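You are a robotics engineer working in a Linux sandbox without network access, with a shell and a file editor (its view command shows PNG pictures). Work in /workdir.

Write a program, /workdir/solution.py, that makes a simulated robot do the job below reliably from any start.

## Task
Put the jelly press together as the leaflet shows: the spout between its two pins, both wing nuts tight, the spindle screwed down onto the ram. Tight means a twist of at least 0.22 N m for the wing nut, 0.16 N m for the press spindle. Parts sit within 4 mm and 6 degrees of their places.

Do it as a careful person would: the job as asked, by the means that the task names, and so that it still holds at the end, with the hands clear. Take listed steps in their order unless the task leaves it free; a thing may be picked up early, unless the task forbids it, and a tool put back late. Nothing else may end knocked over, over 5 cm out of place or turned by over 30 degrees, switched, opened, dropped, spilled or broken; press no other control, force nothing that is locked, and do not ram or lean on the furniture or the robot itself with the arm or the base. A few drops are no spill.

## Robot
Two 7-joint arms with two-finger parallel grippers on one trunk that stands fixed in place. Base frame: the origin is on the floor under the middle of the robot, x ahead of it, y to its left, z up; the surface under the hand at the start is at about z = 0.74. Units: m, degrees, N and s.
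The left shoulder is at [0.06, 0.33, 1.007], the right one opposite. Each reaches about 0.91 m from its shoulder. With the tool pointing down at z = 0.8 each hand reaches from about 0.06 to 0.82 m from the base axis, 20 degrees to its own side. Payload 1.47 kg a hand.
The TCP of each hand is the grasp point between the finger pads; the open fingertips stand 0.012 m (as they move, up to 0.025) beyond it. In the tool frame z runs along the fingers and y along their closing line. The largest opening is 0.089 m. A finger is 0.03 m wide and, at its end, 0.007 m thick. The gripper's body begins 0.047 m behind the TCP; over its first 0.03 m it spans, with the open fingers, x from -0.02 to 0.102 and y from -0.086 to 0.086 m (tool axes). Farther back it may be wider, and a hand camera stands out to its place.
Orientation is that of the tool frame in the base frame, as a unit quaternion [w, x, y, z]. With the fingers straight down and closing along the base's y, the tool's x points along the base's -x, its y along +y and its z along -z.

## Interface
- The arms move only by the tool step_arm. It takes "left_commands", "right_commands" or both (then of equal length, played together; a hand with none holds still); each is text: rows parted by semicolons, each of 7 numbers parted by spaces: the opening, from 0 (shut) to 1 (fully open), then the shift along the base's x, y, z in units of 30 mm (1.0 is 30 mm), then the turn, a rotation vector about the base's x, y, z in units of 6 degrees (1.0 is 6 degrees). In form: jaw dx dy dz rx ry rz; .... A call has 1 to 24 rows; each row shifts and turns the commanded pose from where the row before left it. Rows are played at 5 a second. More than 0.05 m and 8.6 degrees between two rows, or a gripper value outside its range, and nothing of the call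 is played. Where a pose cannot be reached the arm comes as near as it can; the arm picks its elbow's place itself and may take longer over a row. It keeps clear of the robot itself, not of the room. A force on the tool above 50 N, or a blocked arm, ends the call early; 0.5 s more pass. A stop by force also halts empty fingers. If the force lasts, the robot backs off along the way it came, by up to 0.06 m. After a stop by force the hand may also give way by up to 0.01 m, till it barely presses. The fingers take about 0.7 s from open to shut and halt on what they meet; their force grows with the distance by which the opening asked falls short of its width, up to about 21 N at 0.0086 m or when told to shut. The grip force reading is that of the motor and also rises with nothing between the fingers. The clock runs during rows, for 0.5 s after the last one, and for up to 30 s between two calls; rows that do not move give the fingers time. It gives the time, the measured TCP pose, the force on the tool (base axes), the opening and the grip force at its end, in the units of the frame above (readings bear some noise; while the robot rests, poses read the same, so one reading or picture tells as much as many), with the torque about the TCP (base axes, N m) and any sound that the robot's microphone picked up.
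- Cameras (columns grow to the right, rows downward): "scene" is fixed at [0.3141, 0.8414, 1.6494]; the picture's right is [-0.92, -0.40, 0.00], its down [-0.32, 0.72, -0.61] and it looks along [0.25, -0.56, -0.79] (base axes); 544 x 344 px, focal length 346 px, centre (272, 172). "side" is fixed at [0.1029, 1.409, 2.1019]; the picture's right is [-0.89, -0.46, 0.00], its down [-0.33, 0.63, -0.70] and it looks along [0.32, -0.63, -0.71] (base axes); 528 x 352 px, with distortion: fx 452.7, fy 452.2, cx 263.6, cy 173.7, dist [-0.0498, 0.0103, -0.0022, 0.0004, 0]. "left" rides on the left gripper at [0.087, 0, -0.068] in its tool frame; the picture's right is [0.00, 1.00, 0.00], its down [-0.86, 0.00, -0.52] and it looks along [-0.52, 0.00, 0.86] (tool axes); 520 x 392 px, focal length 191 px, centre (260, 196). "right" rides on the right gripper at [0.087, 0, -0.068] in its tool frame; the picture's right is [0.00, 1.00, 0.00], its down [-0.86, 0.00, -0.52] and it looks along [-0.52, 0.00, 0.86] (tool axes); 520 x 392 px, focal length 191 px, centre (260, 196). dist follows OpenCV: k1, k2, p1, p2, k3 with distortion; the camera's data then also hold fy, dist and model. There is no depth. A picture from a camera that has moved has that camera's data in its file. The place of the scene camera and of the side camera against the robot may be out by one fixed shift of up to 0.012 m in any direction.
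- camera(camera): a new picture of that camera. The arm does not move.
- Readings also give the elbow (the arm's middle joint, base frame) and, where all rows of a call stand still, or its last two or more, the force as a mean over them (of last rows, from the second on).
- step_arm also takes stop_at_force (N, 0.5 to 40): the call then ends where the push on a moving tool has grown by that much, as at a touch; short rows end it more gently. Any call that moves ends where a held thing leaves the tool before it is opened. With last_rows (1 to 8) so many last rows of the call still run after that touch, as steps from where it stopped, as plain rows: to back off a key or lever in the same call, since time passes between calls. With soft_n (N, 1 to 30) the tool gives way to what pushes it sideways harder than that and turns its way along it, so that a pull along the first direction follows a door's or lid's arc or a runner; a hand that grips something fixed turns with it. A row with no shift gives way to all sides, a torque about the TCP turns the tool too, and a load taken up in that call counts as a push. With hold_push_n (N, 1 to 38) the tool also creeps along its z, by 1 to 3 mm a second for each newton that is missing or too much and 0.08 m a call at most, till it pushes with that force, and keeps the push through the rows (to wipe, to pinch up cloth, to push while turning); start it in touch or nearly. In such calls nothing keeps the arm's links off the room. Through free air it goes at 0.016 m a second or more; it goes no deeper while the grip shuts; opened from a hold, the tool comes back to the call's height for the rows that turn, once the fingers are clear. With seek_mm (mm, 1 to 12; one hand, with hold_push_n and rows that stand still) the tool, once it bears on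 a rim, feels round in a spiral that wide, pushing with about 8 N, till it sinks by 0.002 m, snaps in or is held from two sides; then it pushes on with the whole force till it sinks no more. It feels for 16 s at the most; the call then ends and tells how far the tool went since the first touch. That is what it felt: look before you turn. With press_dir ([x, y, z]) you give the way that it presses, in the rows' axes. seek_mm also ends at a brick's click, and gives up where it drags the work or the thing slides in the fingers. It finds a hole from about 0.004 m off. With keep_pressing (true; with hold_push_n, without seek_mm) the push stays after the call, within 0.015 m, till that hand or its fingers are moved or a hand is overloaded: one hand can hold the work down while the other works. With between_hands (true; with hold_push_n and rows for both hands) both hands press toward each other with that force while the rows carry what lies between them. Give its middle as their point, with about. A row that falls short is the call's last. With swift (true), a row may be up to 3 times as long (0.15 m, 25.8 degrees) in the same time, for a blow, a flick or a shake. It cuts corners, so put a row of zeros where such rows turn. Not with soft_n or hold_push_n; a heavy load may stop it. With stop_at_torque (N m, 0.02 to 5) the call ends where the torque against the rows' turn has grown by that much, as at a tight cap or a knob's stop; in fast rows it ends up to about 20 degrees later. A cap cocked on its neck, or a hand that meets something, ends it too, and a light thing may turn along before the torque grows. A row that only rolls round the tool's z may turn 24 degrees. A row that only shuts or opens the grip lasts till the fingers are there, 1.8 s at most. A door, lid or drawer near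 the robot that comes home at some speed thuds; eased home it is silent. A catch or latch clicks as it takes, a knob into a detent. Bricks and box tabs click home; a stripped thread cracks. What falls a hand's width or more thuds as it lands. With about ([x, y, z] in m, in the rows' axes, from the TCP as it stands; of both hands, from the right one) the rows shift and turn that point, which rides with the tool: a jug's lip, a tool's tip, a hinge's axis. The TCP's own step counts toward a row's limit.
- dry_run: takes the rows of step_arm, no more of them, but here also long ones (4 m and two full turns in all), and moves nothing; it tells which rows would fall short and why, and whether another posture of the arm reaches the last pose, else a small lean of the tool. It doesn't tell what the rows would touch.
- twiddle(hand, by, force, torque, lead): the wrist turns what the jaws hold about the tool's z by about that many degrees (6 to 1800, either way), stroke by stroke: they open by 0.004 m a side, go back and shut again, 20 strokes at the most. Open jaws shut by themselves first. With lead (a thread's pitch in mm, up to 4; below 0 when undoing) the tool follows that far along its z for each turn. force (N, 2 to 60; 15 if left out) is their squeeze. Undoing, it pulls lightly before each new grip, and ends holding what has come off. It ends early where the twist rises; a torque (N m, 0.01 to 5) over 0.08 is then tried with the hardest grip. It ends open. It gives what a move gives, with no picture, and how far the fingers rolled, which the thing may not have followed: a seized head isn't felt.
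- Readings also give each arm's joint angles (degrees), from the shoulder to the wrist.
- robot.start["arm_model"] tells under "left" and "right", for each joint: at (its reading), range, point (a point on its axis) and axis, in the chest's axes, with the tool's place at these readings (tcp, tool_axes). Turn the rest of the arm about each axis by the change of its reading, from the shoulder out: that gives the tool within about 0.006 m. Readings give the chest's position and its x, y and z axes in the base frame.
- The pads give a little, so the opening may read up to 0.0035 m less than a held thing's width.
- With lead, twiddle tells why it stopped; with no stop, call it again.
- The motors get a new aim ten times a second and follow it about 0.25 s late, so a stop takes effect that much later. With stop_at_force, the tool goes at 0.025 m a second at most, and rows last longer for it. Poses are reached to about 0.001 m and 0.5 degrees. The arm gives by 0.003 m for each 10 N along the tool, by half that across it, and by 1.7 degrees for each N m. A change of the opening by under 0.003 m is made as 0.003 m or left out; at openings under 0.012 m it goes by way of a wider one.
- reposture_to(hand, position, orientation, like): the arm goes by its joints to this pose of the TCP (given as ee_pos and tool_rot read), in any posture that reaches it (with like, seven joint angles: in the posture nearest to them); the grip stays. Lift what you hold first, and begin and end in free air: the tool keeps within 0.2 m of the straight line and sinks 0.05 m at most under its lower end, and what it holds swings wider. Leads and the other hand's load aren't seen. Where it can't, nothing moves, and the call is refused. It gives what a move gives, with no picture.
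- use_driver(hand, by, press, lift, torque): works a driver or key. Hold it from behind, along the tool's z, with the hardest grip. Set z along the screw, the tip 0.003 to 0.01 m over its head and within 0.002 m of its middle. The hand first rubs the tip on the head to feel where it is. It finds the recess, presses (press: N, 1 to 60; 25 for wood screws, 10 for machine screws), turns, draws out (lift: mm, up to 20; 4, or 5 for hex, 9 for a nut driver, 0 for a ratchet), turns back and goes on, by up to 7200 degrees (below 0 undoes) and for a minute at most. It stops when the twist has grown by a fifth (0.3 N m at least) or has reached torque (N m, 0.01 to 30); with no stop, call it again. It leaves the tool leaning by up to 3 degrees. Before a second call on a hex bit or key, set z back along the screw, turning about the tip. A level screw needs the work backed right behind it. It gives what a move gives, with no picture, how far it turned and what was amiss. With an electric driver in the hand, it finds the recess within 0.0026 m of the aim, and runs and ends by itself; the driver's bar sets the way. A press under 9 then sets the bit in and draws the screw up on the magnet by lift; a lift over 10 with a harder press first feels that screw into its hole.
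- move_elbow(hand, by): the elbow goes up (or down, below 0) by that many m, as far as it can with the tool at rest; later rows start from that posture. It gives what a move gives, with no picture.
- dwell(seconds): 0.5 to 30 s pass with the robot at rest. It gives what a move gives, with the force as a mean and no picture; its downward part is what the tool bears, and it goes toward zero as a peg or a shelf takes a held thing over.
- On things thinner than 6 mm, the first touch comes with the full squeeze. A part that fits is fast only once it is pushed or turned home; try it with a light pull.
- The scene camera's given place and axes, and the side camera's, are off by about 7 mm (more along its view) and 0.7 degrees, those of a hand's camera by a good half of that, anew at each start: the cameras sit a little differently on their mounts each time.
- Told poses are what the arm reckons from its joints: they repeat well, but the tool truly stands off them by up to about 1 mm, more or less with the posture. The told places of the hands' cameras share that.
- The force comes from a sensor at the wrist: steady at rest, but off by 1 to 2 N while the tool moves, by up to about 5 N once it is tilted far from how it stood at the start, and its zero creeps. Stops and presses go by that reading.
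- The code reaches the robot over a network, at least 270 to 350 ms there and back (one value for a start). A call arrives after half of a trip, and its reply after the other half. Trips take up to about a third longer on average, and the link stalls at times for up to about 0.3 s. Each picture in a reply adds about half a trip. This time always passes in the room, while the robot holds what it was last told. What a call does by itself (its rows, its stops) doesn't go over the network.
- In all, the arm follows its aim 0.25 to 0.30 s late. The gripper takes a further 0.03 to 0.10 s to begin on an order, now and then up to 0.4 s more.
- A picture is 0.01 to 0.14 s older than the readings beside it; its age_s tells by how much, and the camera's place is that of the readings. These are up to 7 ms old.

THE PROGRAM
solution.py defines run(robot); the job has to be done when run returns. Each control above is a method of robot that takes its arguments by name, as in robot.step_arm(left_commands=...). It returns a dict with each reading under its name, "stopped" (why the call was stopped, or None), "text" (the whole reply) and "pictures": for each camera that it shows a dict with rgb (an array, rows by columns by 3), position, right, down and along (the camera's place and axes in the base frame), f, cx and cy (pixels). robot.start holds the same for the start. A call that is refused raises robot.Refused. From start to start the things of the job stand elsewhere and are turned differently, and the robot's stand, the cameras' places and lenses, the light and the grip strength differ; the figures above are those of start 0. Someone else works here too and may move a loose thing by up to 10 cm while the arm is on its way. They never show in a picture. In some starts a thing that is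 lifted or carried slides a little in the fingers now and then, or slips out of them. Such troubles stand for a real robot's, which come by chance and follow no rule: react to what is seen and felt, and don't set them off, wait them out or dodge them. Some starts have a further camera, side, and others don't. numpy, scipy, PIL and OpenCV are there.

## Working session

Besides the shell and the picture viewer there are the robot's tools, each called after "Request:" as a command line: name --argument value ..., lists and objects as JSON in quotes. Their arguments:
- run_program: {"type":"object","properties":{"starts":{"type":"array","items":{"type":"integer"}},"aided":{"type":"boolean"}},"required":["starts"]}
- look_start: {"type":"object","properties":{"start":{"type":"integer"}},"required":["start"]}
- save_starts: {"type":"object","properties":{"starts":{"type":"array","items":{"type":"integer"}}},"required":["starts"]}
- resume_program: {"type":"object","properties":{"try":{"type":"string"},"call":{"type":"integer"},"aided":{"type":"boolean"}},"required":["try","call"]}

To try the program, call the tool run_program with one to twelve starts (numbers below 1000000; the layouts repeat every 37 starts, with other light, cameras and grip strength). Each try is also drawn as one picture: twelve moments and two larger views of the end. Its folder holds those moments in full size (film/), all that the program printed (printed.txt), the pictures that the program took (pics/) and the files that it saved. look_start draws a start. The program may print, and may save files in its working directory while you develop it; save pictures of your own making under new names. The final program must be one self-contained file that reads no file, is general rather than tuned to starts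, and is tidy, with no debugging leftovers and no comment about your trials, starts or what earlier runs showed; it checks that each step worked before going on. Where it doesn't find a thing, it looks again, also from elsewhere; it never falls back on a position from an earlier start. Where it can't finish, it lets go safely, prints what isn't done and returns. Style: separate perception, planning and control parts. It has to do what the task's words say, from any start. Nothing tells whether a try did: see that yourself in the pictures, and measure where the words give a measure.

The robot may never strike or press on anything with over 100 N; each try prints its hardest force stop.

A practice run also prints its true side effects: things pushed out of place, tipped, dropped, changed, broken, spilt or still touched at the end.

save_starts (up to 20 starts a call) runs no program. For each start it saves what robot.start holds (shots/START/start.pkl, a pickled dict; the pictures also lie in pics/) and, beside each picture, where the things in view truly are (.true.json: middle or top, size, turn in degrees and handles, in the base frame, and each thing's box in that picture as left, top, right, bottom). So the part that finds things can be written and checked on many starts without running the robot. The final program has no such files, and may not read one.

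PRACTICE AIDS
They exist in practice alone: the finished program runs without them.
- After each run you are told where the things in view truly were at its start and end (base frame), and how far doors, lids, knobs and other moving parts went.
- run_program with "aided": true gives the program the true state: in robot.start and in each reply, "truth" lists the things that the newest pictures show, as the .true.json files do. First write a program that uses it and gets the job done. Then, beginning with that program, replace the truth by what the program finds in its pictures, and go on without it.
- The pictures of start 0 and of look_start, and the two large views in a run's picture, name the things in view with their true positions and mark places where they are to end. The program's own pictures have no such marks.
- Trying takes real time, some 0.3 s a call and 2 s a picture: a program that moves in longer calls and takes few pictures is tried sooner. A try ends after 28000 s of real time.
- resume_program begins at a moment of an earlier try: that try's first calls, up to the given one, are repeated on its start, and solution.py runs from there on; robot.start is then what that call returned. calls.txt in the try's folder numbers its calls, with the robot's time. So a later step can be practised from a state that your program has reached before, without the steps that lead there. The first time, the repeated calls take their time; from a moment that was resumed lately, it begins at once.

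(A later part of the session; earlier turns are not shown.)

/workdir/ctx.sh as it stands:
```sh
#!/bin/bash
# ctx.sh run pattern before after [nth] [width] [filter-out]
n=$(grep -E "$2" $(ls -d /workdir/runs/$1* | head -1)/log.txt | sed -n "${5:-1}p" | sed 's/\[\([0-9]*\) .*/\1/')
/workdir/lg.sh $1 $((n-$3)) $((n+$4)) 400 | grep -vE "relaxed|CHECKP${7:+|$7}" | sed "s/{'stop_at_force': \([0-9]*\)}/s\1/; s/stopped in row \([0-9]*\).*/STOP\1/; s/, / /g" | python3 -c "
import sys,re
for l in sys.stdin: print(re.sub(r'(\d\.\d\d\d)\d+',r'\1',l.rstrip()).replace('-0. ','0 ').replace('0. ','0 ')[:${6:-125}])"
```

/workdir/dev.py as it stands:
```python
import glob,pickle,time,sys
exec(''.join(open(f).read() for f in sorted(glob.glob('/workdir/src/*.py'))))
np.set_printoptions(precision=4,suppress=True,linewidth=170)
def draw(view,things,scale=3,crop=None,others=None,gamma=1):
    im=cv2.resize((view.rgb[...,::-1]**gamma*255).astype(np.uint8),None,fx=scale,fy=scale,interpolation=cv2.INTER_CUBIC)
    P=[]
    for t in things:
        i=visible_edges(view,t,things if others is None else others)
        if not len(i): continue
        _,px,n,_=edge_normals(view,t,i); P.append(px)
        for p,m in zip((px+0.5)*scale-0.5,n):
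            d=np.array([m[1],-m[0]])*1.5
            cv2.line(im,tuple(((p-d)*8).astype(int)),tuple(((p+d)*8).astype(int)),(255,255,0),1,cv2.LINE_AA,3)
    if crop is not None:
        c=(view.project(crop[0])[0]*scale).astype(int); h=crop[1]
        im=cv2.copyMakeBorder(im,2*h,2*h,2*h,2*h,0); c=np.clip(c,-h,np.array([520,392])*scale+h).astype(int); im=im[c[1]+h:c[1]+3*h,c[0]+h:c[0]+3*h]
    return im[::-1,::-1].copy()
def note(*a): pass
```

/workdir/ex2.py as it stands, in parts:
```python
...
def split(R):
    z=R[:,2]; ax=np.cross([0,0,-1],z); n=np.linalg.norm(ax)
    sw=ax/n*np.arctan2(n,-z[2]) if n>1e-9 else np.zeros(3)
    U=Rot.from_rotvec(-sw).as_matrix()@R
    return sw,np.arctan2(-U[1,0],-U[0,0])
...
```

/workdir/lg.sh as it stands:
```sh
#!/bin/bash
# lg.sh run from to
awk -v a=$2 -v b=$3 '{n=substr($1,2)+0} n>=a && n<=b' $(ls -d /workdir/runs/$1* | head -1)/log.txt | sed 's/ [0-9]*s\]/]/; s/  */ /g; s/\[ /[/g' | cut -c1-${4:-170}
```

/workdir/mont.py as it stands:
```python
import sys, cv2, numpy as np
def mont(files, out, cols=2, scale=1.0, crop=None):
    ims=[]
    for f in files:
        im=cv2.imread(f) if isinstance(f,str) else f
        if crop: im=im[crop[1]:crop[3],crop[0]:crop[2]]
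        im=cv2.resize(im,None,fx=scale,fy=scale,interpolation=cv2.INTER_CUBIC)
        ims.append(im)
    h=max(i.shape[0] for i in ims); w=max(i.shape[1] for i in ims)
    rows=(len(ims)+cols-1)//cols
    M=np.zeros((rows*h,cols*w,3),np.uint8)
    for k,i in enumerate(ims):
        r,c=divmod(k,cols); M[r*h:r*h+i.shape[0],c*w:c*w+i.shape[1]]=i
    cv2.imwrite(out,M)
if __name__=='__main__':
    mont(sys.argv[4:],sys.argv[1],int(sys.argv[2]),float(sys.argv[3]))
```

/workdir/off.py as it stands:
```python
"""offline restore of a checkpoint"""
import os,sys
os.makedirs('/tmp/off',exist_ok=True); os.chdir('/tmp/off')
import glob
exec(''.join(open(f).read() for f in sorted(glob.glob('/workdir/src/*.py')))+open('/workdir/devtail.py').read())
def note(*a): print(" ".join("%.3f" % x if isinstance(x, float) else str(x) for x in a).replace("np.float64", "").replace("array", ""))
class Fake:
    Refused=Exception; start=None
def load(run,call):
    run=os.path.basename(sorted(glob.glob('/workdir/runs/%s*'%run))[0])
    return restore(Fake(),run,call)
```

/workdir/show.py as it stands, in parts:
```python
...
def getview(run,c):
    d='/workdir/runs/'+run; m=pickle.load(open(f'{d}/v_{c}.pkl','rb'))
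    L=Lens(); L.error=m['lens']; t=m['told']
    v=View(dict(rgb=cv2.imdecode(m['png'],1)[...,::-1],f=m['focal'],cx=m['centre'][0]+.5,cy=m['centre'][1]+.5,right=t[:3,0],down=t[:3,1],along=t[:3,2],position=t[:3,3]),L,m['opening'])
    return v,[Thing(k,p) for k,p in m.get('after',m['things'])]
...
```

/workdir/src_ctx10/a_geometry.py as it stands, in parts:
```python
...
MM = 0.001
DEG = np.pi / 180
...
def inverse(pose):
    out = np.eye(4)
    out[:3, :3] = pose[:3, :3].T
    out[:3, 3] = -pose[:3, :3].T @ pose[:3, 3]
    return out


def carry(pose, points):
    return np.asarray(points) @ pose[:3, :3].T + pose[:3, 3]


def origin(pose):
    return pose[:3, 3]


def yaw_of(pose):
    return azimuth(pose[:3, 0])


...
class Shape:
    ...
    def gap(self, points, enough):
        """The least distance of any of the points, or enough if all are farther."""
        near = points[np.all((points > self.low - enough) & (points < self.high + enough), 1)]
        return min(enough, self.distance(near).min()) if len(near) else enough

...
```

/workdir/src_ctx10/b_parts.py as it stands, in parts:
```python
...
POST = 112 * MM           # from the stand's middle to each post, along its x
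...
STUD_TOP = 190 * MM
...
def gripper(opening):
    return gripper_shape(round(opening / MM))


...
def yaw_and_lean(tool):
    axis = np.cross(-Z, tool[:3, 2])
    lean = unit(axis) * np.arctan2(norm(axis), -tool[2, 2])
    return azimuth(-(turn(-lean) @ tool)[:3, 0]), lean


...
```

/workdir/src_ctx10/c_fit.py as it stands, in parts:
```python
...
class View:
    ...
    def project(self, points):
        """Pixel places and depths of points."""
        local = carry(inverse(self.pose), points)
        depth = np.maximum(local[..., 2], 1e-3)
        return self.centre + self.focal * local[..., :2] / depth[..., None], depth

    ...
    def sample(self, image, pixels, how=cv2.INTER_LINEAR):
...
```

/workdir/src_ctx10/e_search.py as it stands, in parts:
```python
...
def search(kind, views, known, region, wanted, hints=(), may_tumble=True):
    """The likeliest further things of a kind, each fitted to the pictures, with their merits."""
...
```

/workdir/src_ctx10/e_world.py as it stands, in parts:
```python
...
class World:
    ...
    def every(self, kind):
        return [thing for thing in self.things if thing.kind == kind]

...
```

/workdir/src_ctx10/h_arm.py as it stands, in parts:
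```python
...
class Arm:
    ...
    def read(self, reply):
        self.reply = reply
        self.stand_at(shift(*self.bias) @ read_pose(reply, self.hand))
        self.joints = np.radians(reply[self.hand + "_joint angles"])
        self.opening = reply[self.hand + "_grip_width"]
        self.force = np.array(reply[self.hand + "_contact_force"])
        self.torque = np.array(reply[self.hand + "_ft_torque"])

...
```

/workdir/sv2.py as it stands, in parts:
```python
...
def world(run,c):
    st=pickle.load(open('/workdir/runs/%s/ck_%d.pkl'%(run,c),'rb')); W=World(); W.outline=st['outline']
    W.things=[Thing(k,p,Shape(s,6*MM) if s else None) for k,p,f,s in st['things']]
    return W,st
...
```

```bash
cd /workdir; export OMP_NUM_THREADS=1; ./lg.sh 040_start336 259 270 150 | grep -v "confirm\|CHECKP"; cat > q1.py <<'E'
exec(open('/workdir/off.py').read())
J=load('040_start336',255); a=J.arms['left']; st=J.world.every('stand')[0]
print(yaw_and_lean(a.tool)[0]/DEG, origin(a.tool), a.opening)
for x in (POST,-POST): print(carry(inverse(a.tool)@st.pose,[x,0,STUD_TOP])/MM)
print(gripper(a.opening).gap(carry(inverse(a.tool),st.cloud),0.02)/MM)
E
python q1.py; ./ctx.sh 040_start338 "not gripped" 6 0 1 150
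```

```text
[259] . l 7x[-0.3 0.1 -69.9 0.3 -0.2 -0.4] p [427.3 266.9 889.7] F [-0.2, -0.4, -0.3] T [0.07, -0.02, 0.0] w18.7 g0 stopped in row 7 (left hand): the 
[259] LOST the left arm did not arrive (stopped in row 7 (left hand): the force on the tool passed its limit at 50 N (the readings are from after the 
[259] TAKE left stave [0.427 0.268 0.788] tilt 0 lean 0 width 0.012 opening 0.026
[260] . l 22x[0.1 0.2 45. -0.3 -0.3 142.7] p [427.8 267.7 934.9] F [0.1, -0.2, -0.3] T [0.03, 0.0, -0.01] w25.8 g0 
[261] . l 6x[-0.3 -0.6 -0.2 -0. 0.2 37.5] p [427.9 266.5 935. ] F [-0.1, -0.3, 0.0] T [0.04, -0.03, 0.01] w25.8 g0 
[263] . l 7x[0.6 0.7 -62.6 0. -0.2 -0.2] p [431.6 267.1 886.3] F [-13.0, 2.8, 25.9] T [-0.09, -1.96, 0.03] w25.5 g0 
[263] LOST the left arm did not arrive (fell short)
[263] TAKE left stave [0.428 0.267 0.788] tilt 0 lean 0 width 0.006 opening 0.020
[264] . l 22x[-2.2 0.1 100. 6.2 2.8 -127.6] p [426.4 266.9 972. ] F [0.4, -0.6, 0.0] T [0.1, 0.05, 0.0] w20.1 g0 
[264] LOST the left arm did not arrive (fell short)
[264] TAKE left stave [0.428 0.267 0.788] tilt 0 lean 0 width 0.006 opening 0.020
[265] . l 19x[2.1 0.3 0. -7.3 0.2 127.5] p [428.4 267.4 972.2] F [-0.2, -0.4, 0.2] T [0.07, -0.03, 0.0] w20.1 g0 
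[267] . l 8x[0.3 -0.7 -99.9 -0.1 0. -0.1] p [431.7 266.8 886.1] F [-12.1, 1.5, 25.1] T [-0.04, -1.91, 0.01] w20.1 g1 
[267] LOST the left arm did not arrive (fell short)
[267] TAKE left stave [0.429 0.267 0.788] tilt 0 lean 0 width 0.006 opening 0.020
[268] . l 5x[-3. -0.1 45. 0.1 4.3 -0.1] p [425.5 266.3 917.1] F [-0.1, -0.2, 0.0] T [0.04, -0.02, 0.0] w20.1 g0 
[268] LOST the left arm did not arrive (fell short)
[269] . l 22x[-90.5 204.4 162.7 -4.4 -2.9 -94.5] p [334.8 470.5 1079.6] F [0.1, -0.6, -0.1] T [0.08, 0.02, 0.0] w20.1 g0 
[270] . l 7x[-34.6 78.8 0.2 -0.5 -1. -36.6] p [299.3 549.4 1080.1] F [0.0, -0.2, 0.0] T [0.04, 0.0, -0.01] w20.1 g0 
[270] TAKE right stave [0.429 0.267 0.788] tilt 0 lean 10 width 0.031 opening 0.053
82.04826809934994 [0.431 0.267 0.886] 0.0211
[ -11.632 -285.894  -23.981]
[ -8.644 -62.496 -40.118]
5.512323981927906
[72] . l 15x[104.9 46.6 0 0 -0.2 -96.7] p [663.3 313.9 979.7] F [0.1 0.1 0.0] T [-0.02 0.01 0.01] w28.1 g0
[73] confirm pan 0.450 [-0.116 0.667 -0.001] 0.470 [-0.366 1.156 -0.117] [0 0 0.183]
[74] . l 11x[-0.7 0.8 -145. 0.1 -0.1 -0.3] p [662.3 315. 835.2] F [0.4 0.2 0.2] T [-0.03 0.05 0.0] w28.1 g0
[75] confirm pan 0.240 [0.049 0.145 -0.001] 0.250 [0.042 0.524 -0.182] [0 0 -0.604]
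[76] . l 3x[0.5 -0.3 -4.4 -0.1 0.3 0.2] p [663.7 314.3 831.4] F [0.2 -0.1 0.0] T [0.01 0.04 0.0] w28.1 g0
[77] . l 7x[-0.9 0.4 -24.1 0.1 -0.3 0.3] s6 p [663.3 315.1 813.5] F [-1.1 0.6 3.7] T [-0.13 0.07 -0.02] w28.4 g0 STOP7
[78] . l 6x[0 0 27.5 0 0 0 ] p [663. 315. 839.1] F [0.2 0.2 -0.1] T [-0.02 0.02 0.01] w28.1 g0
[78] LOST the pan was not gripped well
```

```bash
cd /workdir; export OMP_NUM_THREADS=1; cat show.py; sed -n 1,110p src/c_fit.py
```

```text
"""show.py run call[,call..] [scale] [crop half px] [kind]: the program's pictures with the beliefs at the next look overlaid"""
from dev import *
from mont import mont
import os
def getview(run,c):
    d='/workdir/runs/'+run; m=pickle.load(open(f'{d}/v_{c}.pkl','rb'))
    L=Lens(); L.error=m['lens']; t=m['told']
    v=View(dict(rgb=cv2.imdecode(m['png'],1)[...,::-1],f=m['focal'],cx=m['centre'][0]+.5,cy=m['centre'][1]+.5,right=t[:3,0],down=t[:3,1],along=t[:3,2],position=t[:3,3]),L,m['opening'])
    return v,[Thing(k,p) for k,p in m.get('after',m['things'])]
if __name__=='__main__':
    run=sys.argv[1]; sc=float(sys.argv[3]) if len(sys.argv)>3 else 1.5; h=int(sys.argv[4]) if len(sys.argv)>4 else 0; ims=[]
    for c in sys.argv[2].split(','):
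        v,K=getview(run,int(c.rstrip('r')))
        if v is None: continue
        tip=carry(v.tool,(0,0,float(sys.argv[5]) if len(sys.argv)>5 else 0.04))
        ims.append(draw(v,[] if c.endswith('r') else K,sc,(tip,h) if h else None))
    mont(ims,'v/a.png',max(1,min(len(ims),int(1900/ims[0].shape[1]))),1)


# =============================================================================================
# Perception: pictures, and fitting part models to their edges
# =============================================================================================

CAMERA_ON_TOOL = np.array([[0.0, -0.8560, -0.5170, 0.0866],
                           [1.0, 0.0, 0.0, 0.0],
                           [0.0, -0.5170, 0.8560, -0.0674],
                           [0.0, 0.0, 0.0, 1.0]])

# How a pose may be off: each column is one likely shift and turn, in the base's axes.
FLAT = np.diag([0.02, 0.02, 0, 0, 0, 0.3])
ROUND = np.diag([0.02, 0.02, 0, 0, 0, 0])
LOOSE = np.diag([0.02, 0.02, 0.01, 0.2, 0.2, 0.3])
UPWARD = np.diag([0, 0, MM, 0, 0, 0])

# How a camera may be off, in its own axes, once its picture of the fingers is right.
MOUNT_SPREAD = np.diag([0.5 * MM, 0.5 * MM, 1.5 * MM] + [0.4 * DEG] * 3)
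MOUNT_SPREAD[:3, 3:] = np.cross(carry(inverse(CAMERA_ON_TOOL), 0.005 * Z), 0.4 * DEG * np.eye(3)).T

# How each paint looks against the table: the mean and spread of its brightness; then for redness
# and for yellowness the value at the table's brightness, its slope with brightness, its spread.
PALETTE = {
    "table": (0.0, 0.25, 0.0, -0.07, 0.018, -0.01, -0.22, 0.04),
    "green": (-0.55, 0.45, -0.29, 0.35, 0.11, -0.22, -0.29, 0.05),
    "white": (0.33, 0.22, -0.04, -0.07, 0.025, -0.27, -0.19, 0.045),
    "grey": (-0.6, 0.55, -0.09, 0.02, 0.04, -0.375, -0.04, 0.06),
    "black": (-1.8, 0.45, -0.09, 0.0, 0.035, -0.38, 0.0, 0.05),
    "oak": (-0.8, 0.48, 0.12, -0.12, 0.036, -0.025, -0.27, 0.056),
    "walnut": (-0.9, 0.42, 0.17, -0.13, 0.04, -0.2, -0.2, 0.06),
    "red": (-1.2, 0.53, 0.13, -0.515, 0.1, -0.14, -0.18, 0.08),
}


class Thing:
    """A part in the room: its kind, its model and where it is believed to be."""

    def __init__(self, kind, pose, shape=None):
        self.kind, self.pose = kind, pose
        self.shape = shape or SHAPES[kind]
        self.fitted = False

    @property
    def middle(self):
        return carry(self.pose, self.shape.middle)

    @property
    def cloud(self):
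        return carry(self.pose, self.shape.cloud)

    def moved(self, pose):
        return Thing(self.kind, pose, self.shape)

    def entry(self, starts, ends, grow=-0.3 * MM):
        """The share of each way, from start to end, after which it enters the thing; else 1."""
        starts = np.broadcast_to(starts, ends.shape)
        ways, offsets = ends - starts, self.middle - starts
        along = np.clip(np.sum(ways * offsets, 1) / np.sum(ways * ways, 1), 0, 1)
        near = norm(ways * along[:, None] - offsets) < self.shape.radius + abs(grow)
        shares = np.ones(len(ends))
        if near.any():
            back = inverse(self.pose)
            shares[near] = self.shape.entry(carry(back, starts[near]), carry(back, ends[near]), grow)
        return shares


def ground_under(things, points, top=TABLE + 0.06):
    """The height of what lies under each point, from a given height down."""
    ends = points * (1, 1, 0) + TABLE * Z
    shares = [thing.entry(ends + (top - TABLE) * Z, ends, 0) for thing in things]
    return top + (TABLE - top) * np.min([np.ones(len(points))] + shares, 0)


class Lens:
    """How a hand's camera truly sits against its told place."""

    def __init__(self):
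        self.error, self.hands = np.eye(4), {}


class View:
    """One picture from a hand's camera."""

    def __init__(self, picture, lens, opening):
        self.rgb = np.asarray(picture["rgb"], np.float32) / 255
        self.lens, self.opening = lens, opening
        self.focal = picture["f"]
        self.centre = np.array([picture["cx"], picture["cy"]]) - 0.5
        self.told = np.eye(4)
        self.told[:3] = np.array([picture[k] for k in ("right", "down", "along", "position")]).T
        left, _, right = np.linalg.svd(self.told[:3, :3])
        self.told[:3, :3] = left @ right

    @property
    def tool(self):
        return self.told @ inverse(CAMERA_ON_TOOL)

    @property
    def pose(self):
        return self.told @ self.lens.error

    @property
    def eye(self):
        return origin(self.pose)

    def project(self, points):
        """Pixel places and depths of points."""
        local = carry(inverse(self.pose), points)
        depth = np.maximum(local[..., 2], 1e-3)
```

```bash
cd /workdir; export OMP_NUM_THREADS=1; grep -n "def draw" -A16 dev.py; cat > q2.py <<'E'
from show import *
import glob
want=[4,20,53,89]; ims=[]
fs=sorted(glob.glob('runs/040_start336/v_*.pkl'),key=lambda f:int(f.split('_')[-1][:-4]))
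ops=[(int(f.split('_')[-1][:-4]),pickle.load(open(f,'rb'))['opening']*1e3) for f in fs]
for w in want:
    c,o=min(ops,key=lambda p:abs(p[1]-w)); print(c,o)
    v,K=getview('040_start336',c)
    im=(v.rgb**0.6*255).astype(np.uint8); im=cv2.resize(im,None,fx=1.7,fy=1.7,interpolation=cv2.INTER_CUBIC)
    g=gripper(v.opening)
    for s in g.solids[:8]:
        p=v.project(carry(v.tool,s))[0]; p=((p+.5)*1.7).astype(np.int32)
        cv2.polylines(im,[cv2.convexHull(p)],True,(255,0,0),1)
    ims.append(im[250:])
cv2.imwrite('v/a.png',np.vstack([np.hstack(ims[:2]),np.hstack(ims[2:])])[...,::-1])
E
python q2.py
```

```text
4:def draw(view,things,scale=3,crop=None,others=None,gamma=1):
5-    im=cv2.resize((view.rgb[...,::-1]**gamma*255).astype(np.uint8),None,fx=scale,fy=scale,interpolation=cv2.INTER_CUBIC)
6-    P=[]
7-    for t in things:
8-        i=visible_edges(view,t,things if others is None else others)
9-        if not len(i): continue
10-        _,px,n,_=edge_normals(view,t,i); P.append(px)
11-        for p,m in zip((px+0.5)*scale-0.5,n):
12-            d=np.array([m[1],-m[0]])*1.5
13-            cv2.line(im,tuple(((p-d)*8).astype(int)),tuple(((p+d)*8).astype(int)),(255,255,0),1,cv2.LINE_AA,3)
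14-    if crop is not None:
15-        c=(view.project(crop[0])[0]*scale).astype(int); h=crop[1]
16-        im=cv2.copyMakeBorder(im,2*h,2*h,2*h,2*h,0); c=np.clip(c,-h,np.array([520,392])*scale+h).astype(int); im=im[c[1]+h:c[1]+3*h,c[0]+h:c[0]+3*h]
17-    return im[::-1,::-1].copy()
18-def note(*a): pass
387 4.8
266 20.1
117 52.699999999999996
9 88.7
```

View /workdir/v/a.png

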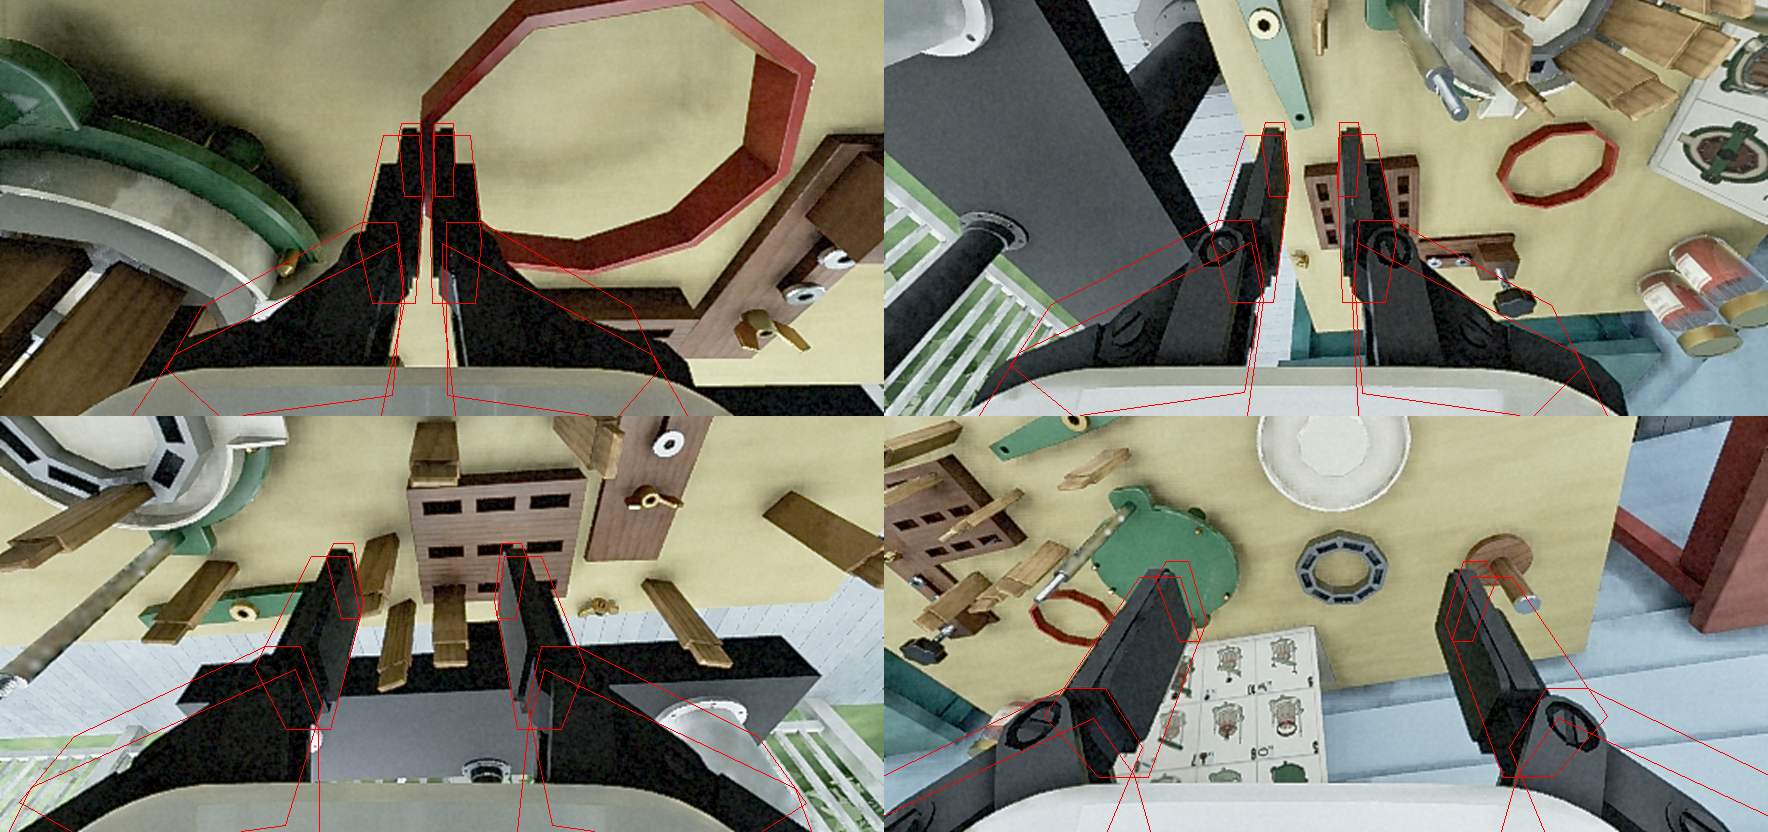

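```bash
cd /workdir; export OMP_NUM_THREADS=1; cat > q2.py <<'E'
from show import *
import glob
def frame(o):
    pad=o/2; u=np.array([pad-9,np.sqrt(55**2-(pad-9)**2)])/55
    return np.array([35,-92]),u,np.array([u[1],-u[0]])
ims=[]
for c in (387,266,117):
    v,K=getview('040_start336',c)
    p0,u,n=frame(v.opening*1e3)
    for x in (8,-8):
        a,b=np.meshgrid(np.arange(20,90,.125),np.arange(45,-15,-.125),indexing='xy')
        yz=p0+a[...,None]*u+b[...,None]*n
        P=np.dstack([np.full(a.shape,x),yz[...,0],yz[...,1]])*MM
        im=(v.sample(v.rgb,v.project(carry(v.tool,P))[0],cv2.INTER_CUBIC).clip(0,1)**0.5*255).astype(np.uint8).copy()
        for k in range(20,90,10): cv2.line(im,((k-20)*8,0),((k-20)*8,480),(255,0,0),1); cv2.putText(im,str(k),((k-20)*8+2,12),0,.45,(255,255,0))
        for k in range(40,-15,-10): cv2.line(im,(0,(45-k)*8),(560,(45-k)*8),(255,0,0),1); cv2.putText(im,str(k),(2,(45-k)*8-2),0,.45,(255,255,0))
        ims.append(im)
cv2.imwrite('v/a.png',np.vstack([np.hstack(ims[0::2]),np.hstack(ims[1::2])])[...,::-1])
E
python q2.py
```

```text
(no output)
```

View /workdir/v/a.png

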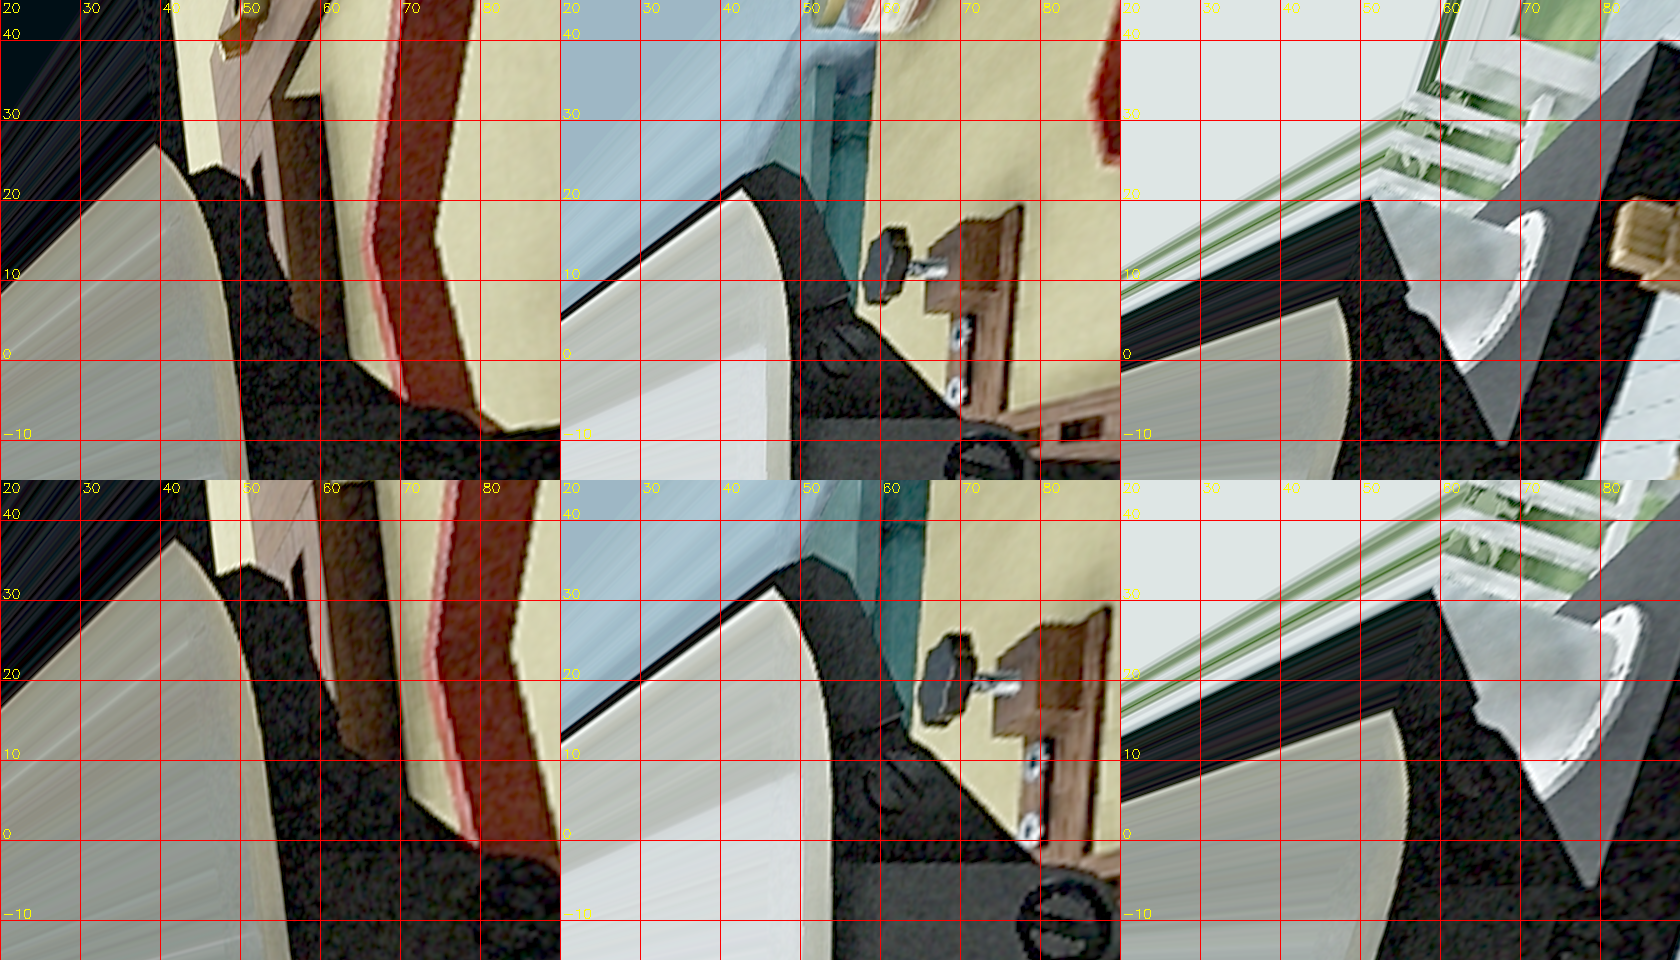

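```bash
cd /workdir; ./lg.sh 040_start336 425 470 150 | grep -v "CHECKP" | sed "s/{'stop_at_force': \([0-9]*\)}/s\1/; s/stopped in row \([0-9]*\).*/STOP\1/" | grep -E "confirm|off|LEFT|inhand|SEAT|TAKE|STOP"; ./lg.sh 040_start336 470 540 60 | grep LEFT | tr '\n' ' '; ./lg.sh 040_start336 536 560 150 | grep -E "found|press|gone|confirm|off"
```

```text
[425] confirm ram 0.610 [-0.011 0.591 0. ] 0.620 [0.183 0.902 0. ] [0. 0. 0.]
[427] confirm ram 0.600 [0.127 0.003 0. ] 0.590 [0.385 -0.054 0. ] [0. 0. 0.]
[432] inhand ram 0.630 0.660 [-0. -0. 0.1] [0. -0.1 0. ] 
[434] inhand ram 0.730 0.750 [0.1 0.1 0.2] [-0. -0. -0.] 
[434] confirm ring 0.430 [0.188 -0.078 -0. ] 0.480 [0.684 -0.769 -0.013] [0. 0. 1.089]
[434] off [-0.769 -0.063 109.609] [0.019 -0.275 -0.788]
[437] inhand ram 0.700 0.720 [-0. 0. 0.1] [0. -0. -0.] 
[437] confirm ring 0.470 [0.15 -0.024 -0. ] 0.470 [0.191 -0.017 -0.025] [0. 0. -0.163]
[437] off [-0.103 -0.602 101.444] [-0.35 0.191 0.278]
[440] inhand ram 0.650 0.690 [-0.1 0. 0.1] [-0. -0.1 -0. ] 
[440] confirm ring 0.460 [-0.21 -0.106 -0. ] 0.460 [-0.229 -0.099 -0.104] [0. 0. -0.473]
[440] off [0.337 0.025 85.817] [-0.267 -0.188 0.455]
[442] . l 24x[0. 0. -89.3 0. 0. 0. ] s4 p [602.1 254.7 885.5] F [0.0, 0.4, -1.8] T [-0.02, 0.0, 0.0] w32.3 g28 STOP23
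[442] LEFT -0.884
[445] confirm ram 0.230 [0.003 0.004 -0.001] 0.320 [1.016 1.105 -0.283] [-0.238 0.147 -0.773]
[445] confirm stand 0.280 [0.233 0.065 0. ] 0.310 [0.566 0.029 -0.099] [0. 0. -0.272]
[445] SEATED ram True [-0.271 1.243 -0.283] [-0.253 -0.118 -0.773]
[445] TAKE left yoke [0.374 0.258 0.751] tilt 0 lean 0 width 0.035 opening 0.057
[447] confirm yoke 0.700 [-0.471 -0.242 0. ] 0.700 [-0.658 -0.401 0. ] [0. 0. 0.029]
[449] confirm yoke 0.670 [0.014 0.411 0. ] 0.670 [-0.04 0.664 0. ] [0. 0. -0.049]
[454] inhand yoke 0.760 0.840 [0.4 0.4 -1.1] [-0. 0.1 0.2] 
[456] inhand yoke 0.790 0.810 [0. -0. -0.1] [0. 0. 0.1] 
[456] off [0.415 0.429 58.248] [0.127 -0.158 -0.375]
[459] inhand yoke 0.800 0.800 [0.1 0. -0.1] [0. 0.1 -0. ] 
[459] off [-0.617 -0.205 49.786] [-0.196 0.471 0.125]
[462] inhand yoke 0.780 0.800 [0.1 0. -0.1] [0. 0. -0.] 
[462] off [-0.105 0.39 33.675] [0.136 -0.174 0.128]
[464] . l 24x[0. 0. -38.5 0. 0. 0. ] s4 p [602.4 253.8 947. ] F [-0.1, 0.4, -4.7] T [-0.05, -0.02, -0.02] w36.0 g28 STOP9
[464] LEFT 22.872
[467] . l 22x[0. 0. -29.7 0. 0. 0. ] s4 p [602.3 253.4 947. ] F [0.1, 0.5, -4.7] T [-0.02, -0.01, 0.02] w36.0 g28 STOP5
[467] LEFT 22.872
[470] . l 22x[0. 0. -29.2 0. 0. 0. ] s4 p [602.6 254.2 941.3] F [2.4, -0.2, -3.9] T [-0.02, 0.0, -0.02] w36.0 g27 STOP8
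[470] LEFT 17.173
[470] LEFT 17.173 [473] LEFT 17.774 [476] LEFT 17.671 [479] LEFT 18.272 [482] LEFT 18.675 [485] LEFT 17.275 [488] LEFT 17.573 [491] LEFT 17.876 [494] LEFT 17.674 [497] LEFT 18.371 [500] LEFT 18.373 [503] LEFT 18.872 [506] LEFT 18.773 [509] LEFT 17.774 [512] LEFT 17.974 [515] LEFT 17.673 [518] LEFT 17.772 [521] LEFT 18.072 [524] LEFT 17.974 [527] LEFT 18.274 [530] LEFT 18.371 [533] LEFT 18.777 [536] LEFT 17.772 [544] found yoke [((0.25), ([0.601, 0.255, 0.923]), 74), ((0.15), ([0.762, 0.345, 0.751]), 0)]
[554] found yoke [((0.16), ([0.549, 0.263, 0.941]), 0), ((0.06), ([0.822, 0.264, 0.751]), 0)]
```

```bash
cd /workdir; grep -E "confirm stand|press |stud " runs/040_start336/log.txt | cut -c1-150 | head; python - <<'E'
exec(open('/workdir/off.py').read())
import glob
for c in (255,378,445):
    J=load('040_start336',c); st=J.world.every('stand')[0]; print(c,origin(st.pose),yaw_of(st.pose)/DEG,[ (t.kind,origin(t.pose)) for t in J.world.things if t.kind in('pan','ring','hoop','ram') and t.fitted])
E
```

```text
[47 63s]    press 0.590 0.660 [-0.473  0.716  0.   ]
[60 66s] confirm stand 0.550 [0.242 0.472 0.   ] 0.620 [0.5   1.114 0.519] [ 0.     0.    -0.961]
[63 67s] confirm stand 0.210 [ 0.154 -0.094 -0.   ] 0.210 [-0.133  0.016 -0.247] [ 0.     0.    -0.391]
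[66 68s] confirm stand 0.230 [ 0.16  -0.064  0.   ] 0.230 [ 0.223 -0.092  0.069] [0.    0.    0.035]
[445 109s] confirm stand 0.280 [0.233 0.065 0.   ] 0.310 [ 0.566  0.029 -0.099] [ 0.     0.    -0.272]
[622 165s]    press 0.240 0.340 [-0.466 -1.112  0.   ]
255 [0.602 0.253 0.741] -7.180008064347485 [('ring', array([0.602, 0.254, 0.777])), ('pan', array([0.601, 0.253, 0.773]))]Traceback (most recent call last):
  File "<stdin>", line 4, in <module>
  File "<string>", line 11, in load
  File "<string>", line 2590, in restore
FileNotFoundError: [Errno 2] No such file or directory: '/workdir/runs/040_start336/ck_378.pkl'
```

```bash
cd /workdir; ./lg.sh 040_start336 534 541 170 | sed "s/{'stop_at_force': \([0-9]*\)}/s\1/; s/stopped in row \([0-9]*\).*/STOP\1/"; cat > t34.py <<'E'
import glob,re,os,collections,sys
st=collections.defaultdict(list)
for r in sorted(sum((glob.glob('runs/%s*'%p) for p in sys.argv[1:]),[])):
    kind=None;n=0
    for l in open(r+'/log.txt'):
        m=re.search(r'TAKE \w+ (\w+)',l)
        if m: kind=m[1]; n=0
        if 'LEFT' in l: n+=1
        if 'SEATED' in l or 'does not go in' in l or 'TIGHT' in l: st[kind].append(n)
for k,v in st.items(): print(k,sorted(collections.Counter(v).items()))
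E
python t34.py 038 039 040; grep -n "def find_disc" -A22 src/c_fit.py
```

```text
[534] . l 3x[0. 0. 2.5 0. 0. 0. ] p [602.4 254.3 944.2] F [-0.5, 0.2, -4.3] T [-0.02, -0.06, -0.01] w36.0 g28 
[535] . l 3x[1.4 1.2 -0. 0.4 0.4 0.5] p [602.6 254.4 944.6] F [-4.7, -0.7, -3.7] T [-0.04, -0.17, -0.15] w36.0 g28 
[536] . l 19x[0. 0. -24.5 0. 0. 0. ] s4 p [602.7 255. 941.9] F [-2.1, -0.2, -3.8] T [-0.03, 0.04, -0.05] w36.0 g29 STOP5
[536] LEFT 17.772
[536] LOST the yoke does not go in
[536] CHECKPOINT ['yoke']
[537] . l 15x[-228.6 2.7 45. -0.1 0.1 -76.8] p [573.2 255.1 986.9] F [-0.5, 0.1, -1.0] T [-0.01, -0.07, 0.0] w0.0 g20 STOP5
[538] . l 9x[9.8 -17.7 7.5 -0.2 -0.2 -42.5] p [583.1 237.7 994.4] F [-0.2, 0.2, -0.6] T [-0.01, -0.04, -0.01] w88.7 g0 
[540] . l 16x[-28. 8.2 0.4 -0.3 0.1 -95.3] p [554. 245.8 994.5] F [-0.3, 0.6, -0.3] T [-0.08, -0.05, -0.01] w88.7 g0 
pan [(1, 27)]
ring [(1, 27)]
stave [(1, 177), (2, 35), (3, 15), (5, 3), (7, 2), (8, 1), (11, 1), (19, 1)]
hoop [(1, 25)]
ram [(1, 24)]
yoke [(1, 21), (2, 2), (25, 1)]
washer [(1, 33), (2, 10), (5, 1), (11, 1)]
nut [(1, 39), (2, 1)]
spindle [(0, 1), (1, 16), (3, 2)]
343:def find_disc(view, guess, radius, reach):
344-    """The middle of the plainest and clearest level disc within some reach of a guess."""
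345-    offsets = reach / 20 * box(range(-20, 21), range(-20, 21), (0,)) / MM
346-    spots = guess + offsets[norm(offsets) < reach]
347-    middle, inner, outer = (
348-        view.sample(view.rgb, view.project(spots[:, None] + circle(share * radius))[0],
349-                    cv2.INTER_CUBIC) for share in (0, 0.73, 1.33))
350-    face = (middle + inner).mean(1, keepdims=True) / 2
351-    rim, blots = (norm(inner - other) / (0.15 + face.mean(-1)) for other in (outer, face))
352-    scores = np.mean(rim / (rim + 0.25) - blots / (blots + 0.25), 1)
353-    return spots[np.argmax(scores - 0.07 * (norm(spots - guess) / reach) ** 2)]
```

```bash
cd /workdir; ./ctx.sh 040_start342 "hoop does not look" 18 0 1 150
```

```text
[426] . l 3x[0.2 0.2 -4. 0.3 0.1 -0.5] p [630.4 -38.5 788.6] F [-0.2 0.2 0.1] T [-0.03 -0.02 0.01] w26.0 g0
[427] . l 6x[0 0.4 -15.8 -0.2 -0.1 0.1] s6 p [630.2 -38.3 772.5] F [-0.6 0.2 0.1] T [-0.04 -0.07 0.01] w26.0 g0
[428] . l 3x[0 0 0 0 0 0.] p [630.2 -38.3 772.5] F [-0.7 0.5 0.4] T [-0.09 -0.01 0.0] w4.8 g26
[429] . l 9x[0 0 30 0 0 0.] s8 p [630 -37.8 802.5] F [-0.3 -0.2 -0.7] T [0.06 0.0 0.0] w4.8 g26
[430] inhand hoop 0.630 0.650 [-0.8 -0.1 0.2] [0.1 -0.2 0.4]
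[431] . l 19x[-35.2 274.3 185. 0 -0.3 -39. ] p [595.8 236.1 987.3] F [-0.4 0.0 -0.7] T [0.05 -0.05 0.0] w4.8 g26
[432] inhand hoop 0.610 0.650 [-0.1 -0.1 0.2] [0.2 0 0 ]
[432] confirm ring 0.450 [-0.102 -0.117 -0.001] 0.440 [-0.286 -0.222 -0.497] [0 0 0.003]
[432] off [1.077 0.212 95.738] [0.118 -0.069 0.098]
[433] . l 3x[-0.9 0.3 0 -0.1 0.1 -0.1] p [594.9 236.1 987.8] F [-0.2 0.0 -1.1] T [0.05 -0.02 0.01] w4.8 g26
[434] . l 14x[0 0.3 -58.3 -0.2 0 0 ] s4 p [594.5 236.7 929.3] F [-0.1 0.5 -0.4] T [-0.03 0.01 0.01] w4.8 g26
[435] inhand hoop 0.580 0.640 [0.1 -0.3 0.4] [0.6 0.3 0 ]
[435] confirm ring 0.530 [-0.061 0.279 -0.001] 0.530 [-0.163 0.288 -0.353] [0 0 0.012]
[435] off [-0.207 0.052 37.959] [0.477 -0.237 0.114]
[436] . l 3x[0.5 0.1 0 -0.3 0.4 -0.1] p [595. 236.4 928.8] F [-0.1 -0.2 -0.6] T [0.07 -0.01 0.01] w4.8 g26
[437] . l 6x[0 0.4 -15.8 0.2 -0.2 0.1] s4 p [594.9 236.4 913.5] F [-0.3 0.1 -0.5] T [0.03 -0.03 0.01] w4.8 g26
[438] inhand hoop 0.620 0.620 [0 0 0.] [0 0.1 0 ]
[438] confirm ring 0.520 [0.272 0.123 -0.001] 0.520 [0.263 0.044 -0.31 ] [0 0 0.008]
[438] off [0.138 -0.532 22.461] [-0.21 -0.107 -0.135]
[439] . l 3x[0 0.4 -0.2 0.2 0 0.1] s4 p [595. 237.2 913.4] F [-0.2 -0.2 -0.2] T [0.07 -0.03 0.02] w4.8 g26
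[440] . l 9x[0 0 -10.2 0 0 0 ] s4 p [595.2 237.4 902.7] F [-0.2 -0.1 -0.3] T [0.06 -0.01 0.01] w4.8 g26
[440] LEFT -0.516
[441] . l 4x[0.2 -2.9 -0.1 5.1 0.3 0 ] p [595.9 234.3 902.7] F [-0.5 0.2 -0.2] T [-0.02 -0.07 0.01] w4.8 g26
[442] . l 3x[0 0 0 0 0 0.] p [595.8 234.3 902.7] F [-0.5 0.2 0.5] T [-0.04 -0.07 0.0] w14.0 g0
[443] . l 5x[0 0 19.4 0 0 0 ] p [594.9 234. 921.9] F [-0.4 0.0 0.3] T [-0.01 -0.06 -0.01] w14.0 g0
[444] confirm hoop 0.070 [-0.015 -0.002 0.003] 0.090 [0.346 0.332 0.188] [0.297 -1.291 -0.855]
[444] SEATED hoop False [0 0 0.] [0 0 0.]
[444] LOST the hoop does not look seated
```

```bash
cd /workdir; export OMP_NUM_THREADS=1; ls runs/040_start342/v_4[4-5]*.pkl | tr '\n' ' '; python show.py 040_start342 438r,444r,446r 2.2 310 0.06
```

```text
runs/040_start342/v_444.pkl runs/040_start342/v_446.pkl runs/040_start342/v_448.pkl runs/040_start342/v_450.pkl runs/040_start342/v_452.pkl runs/040_start342/v_455.pkl runs/040_start342/v_458.pkl 
```

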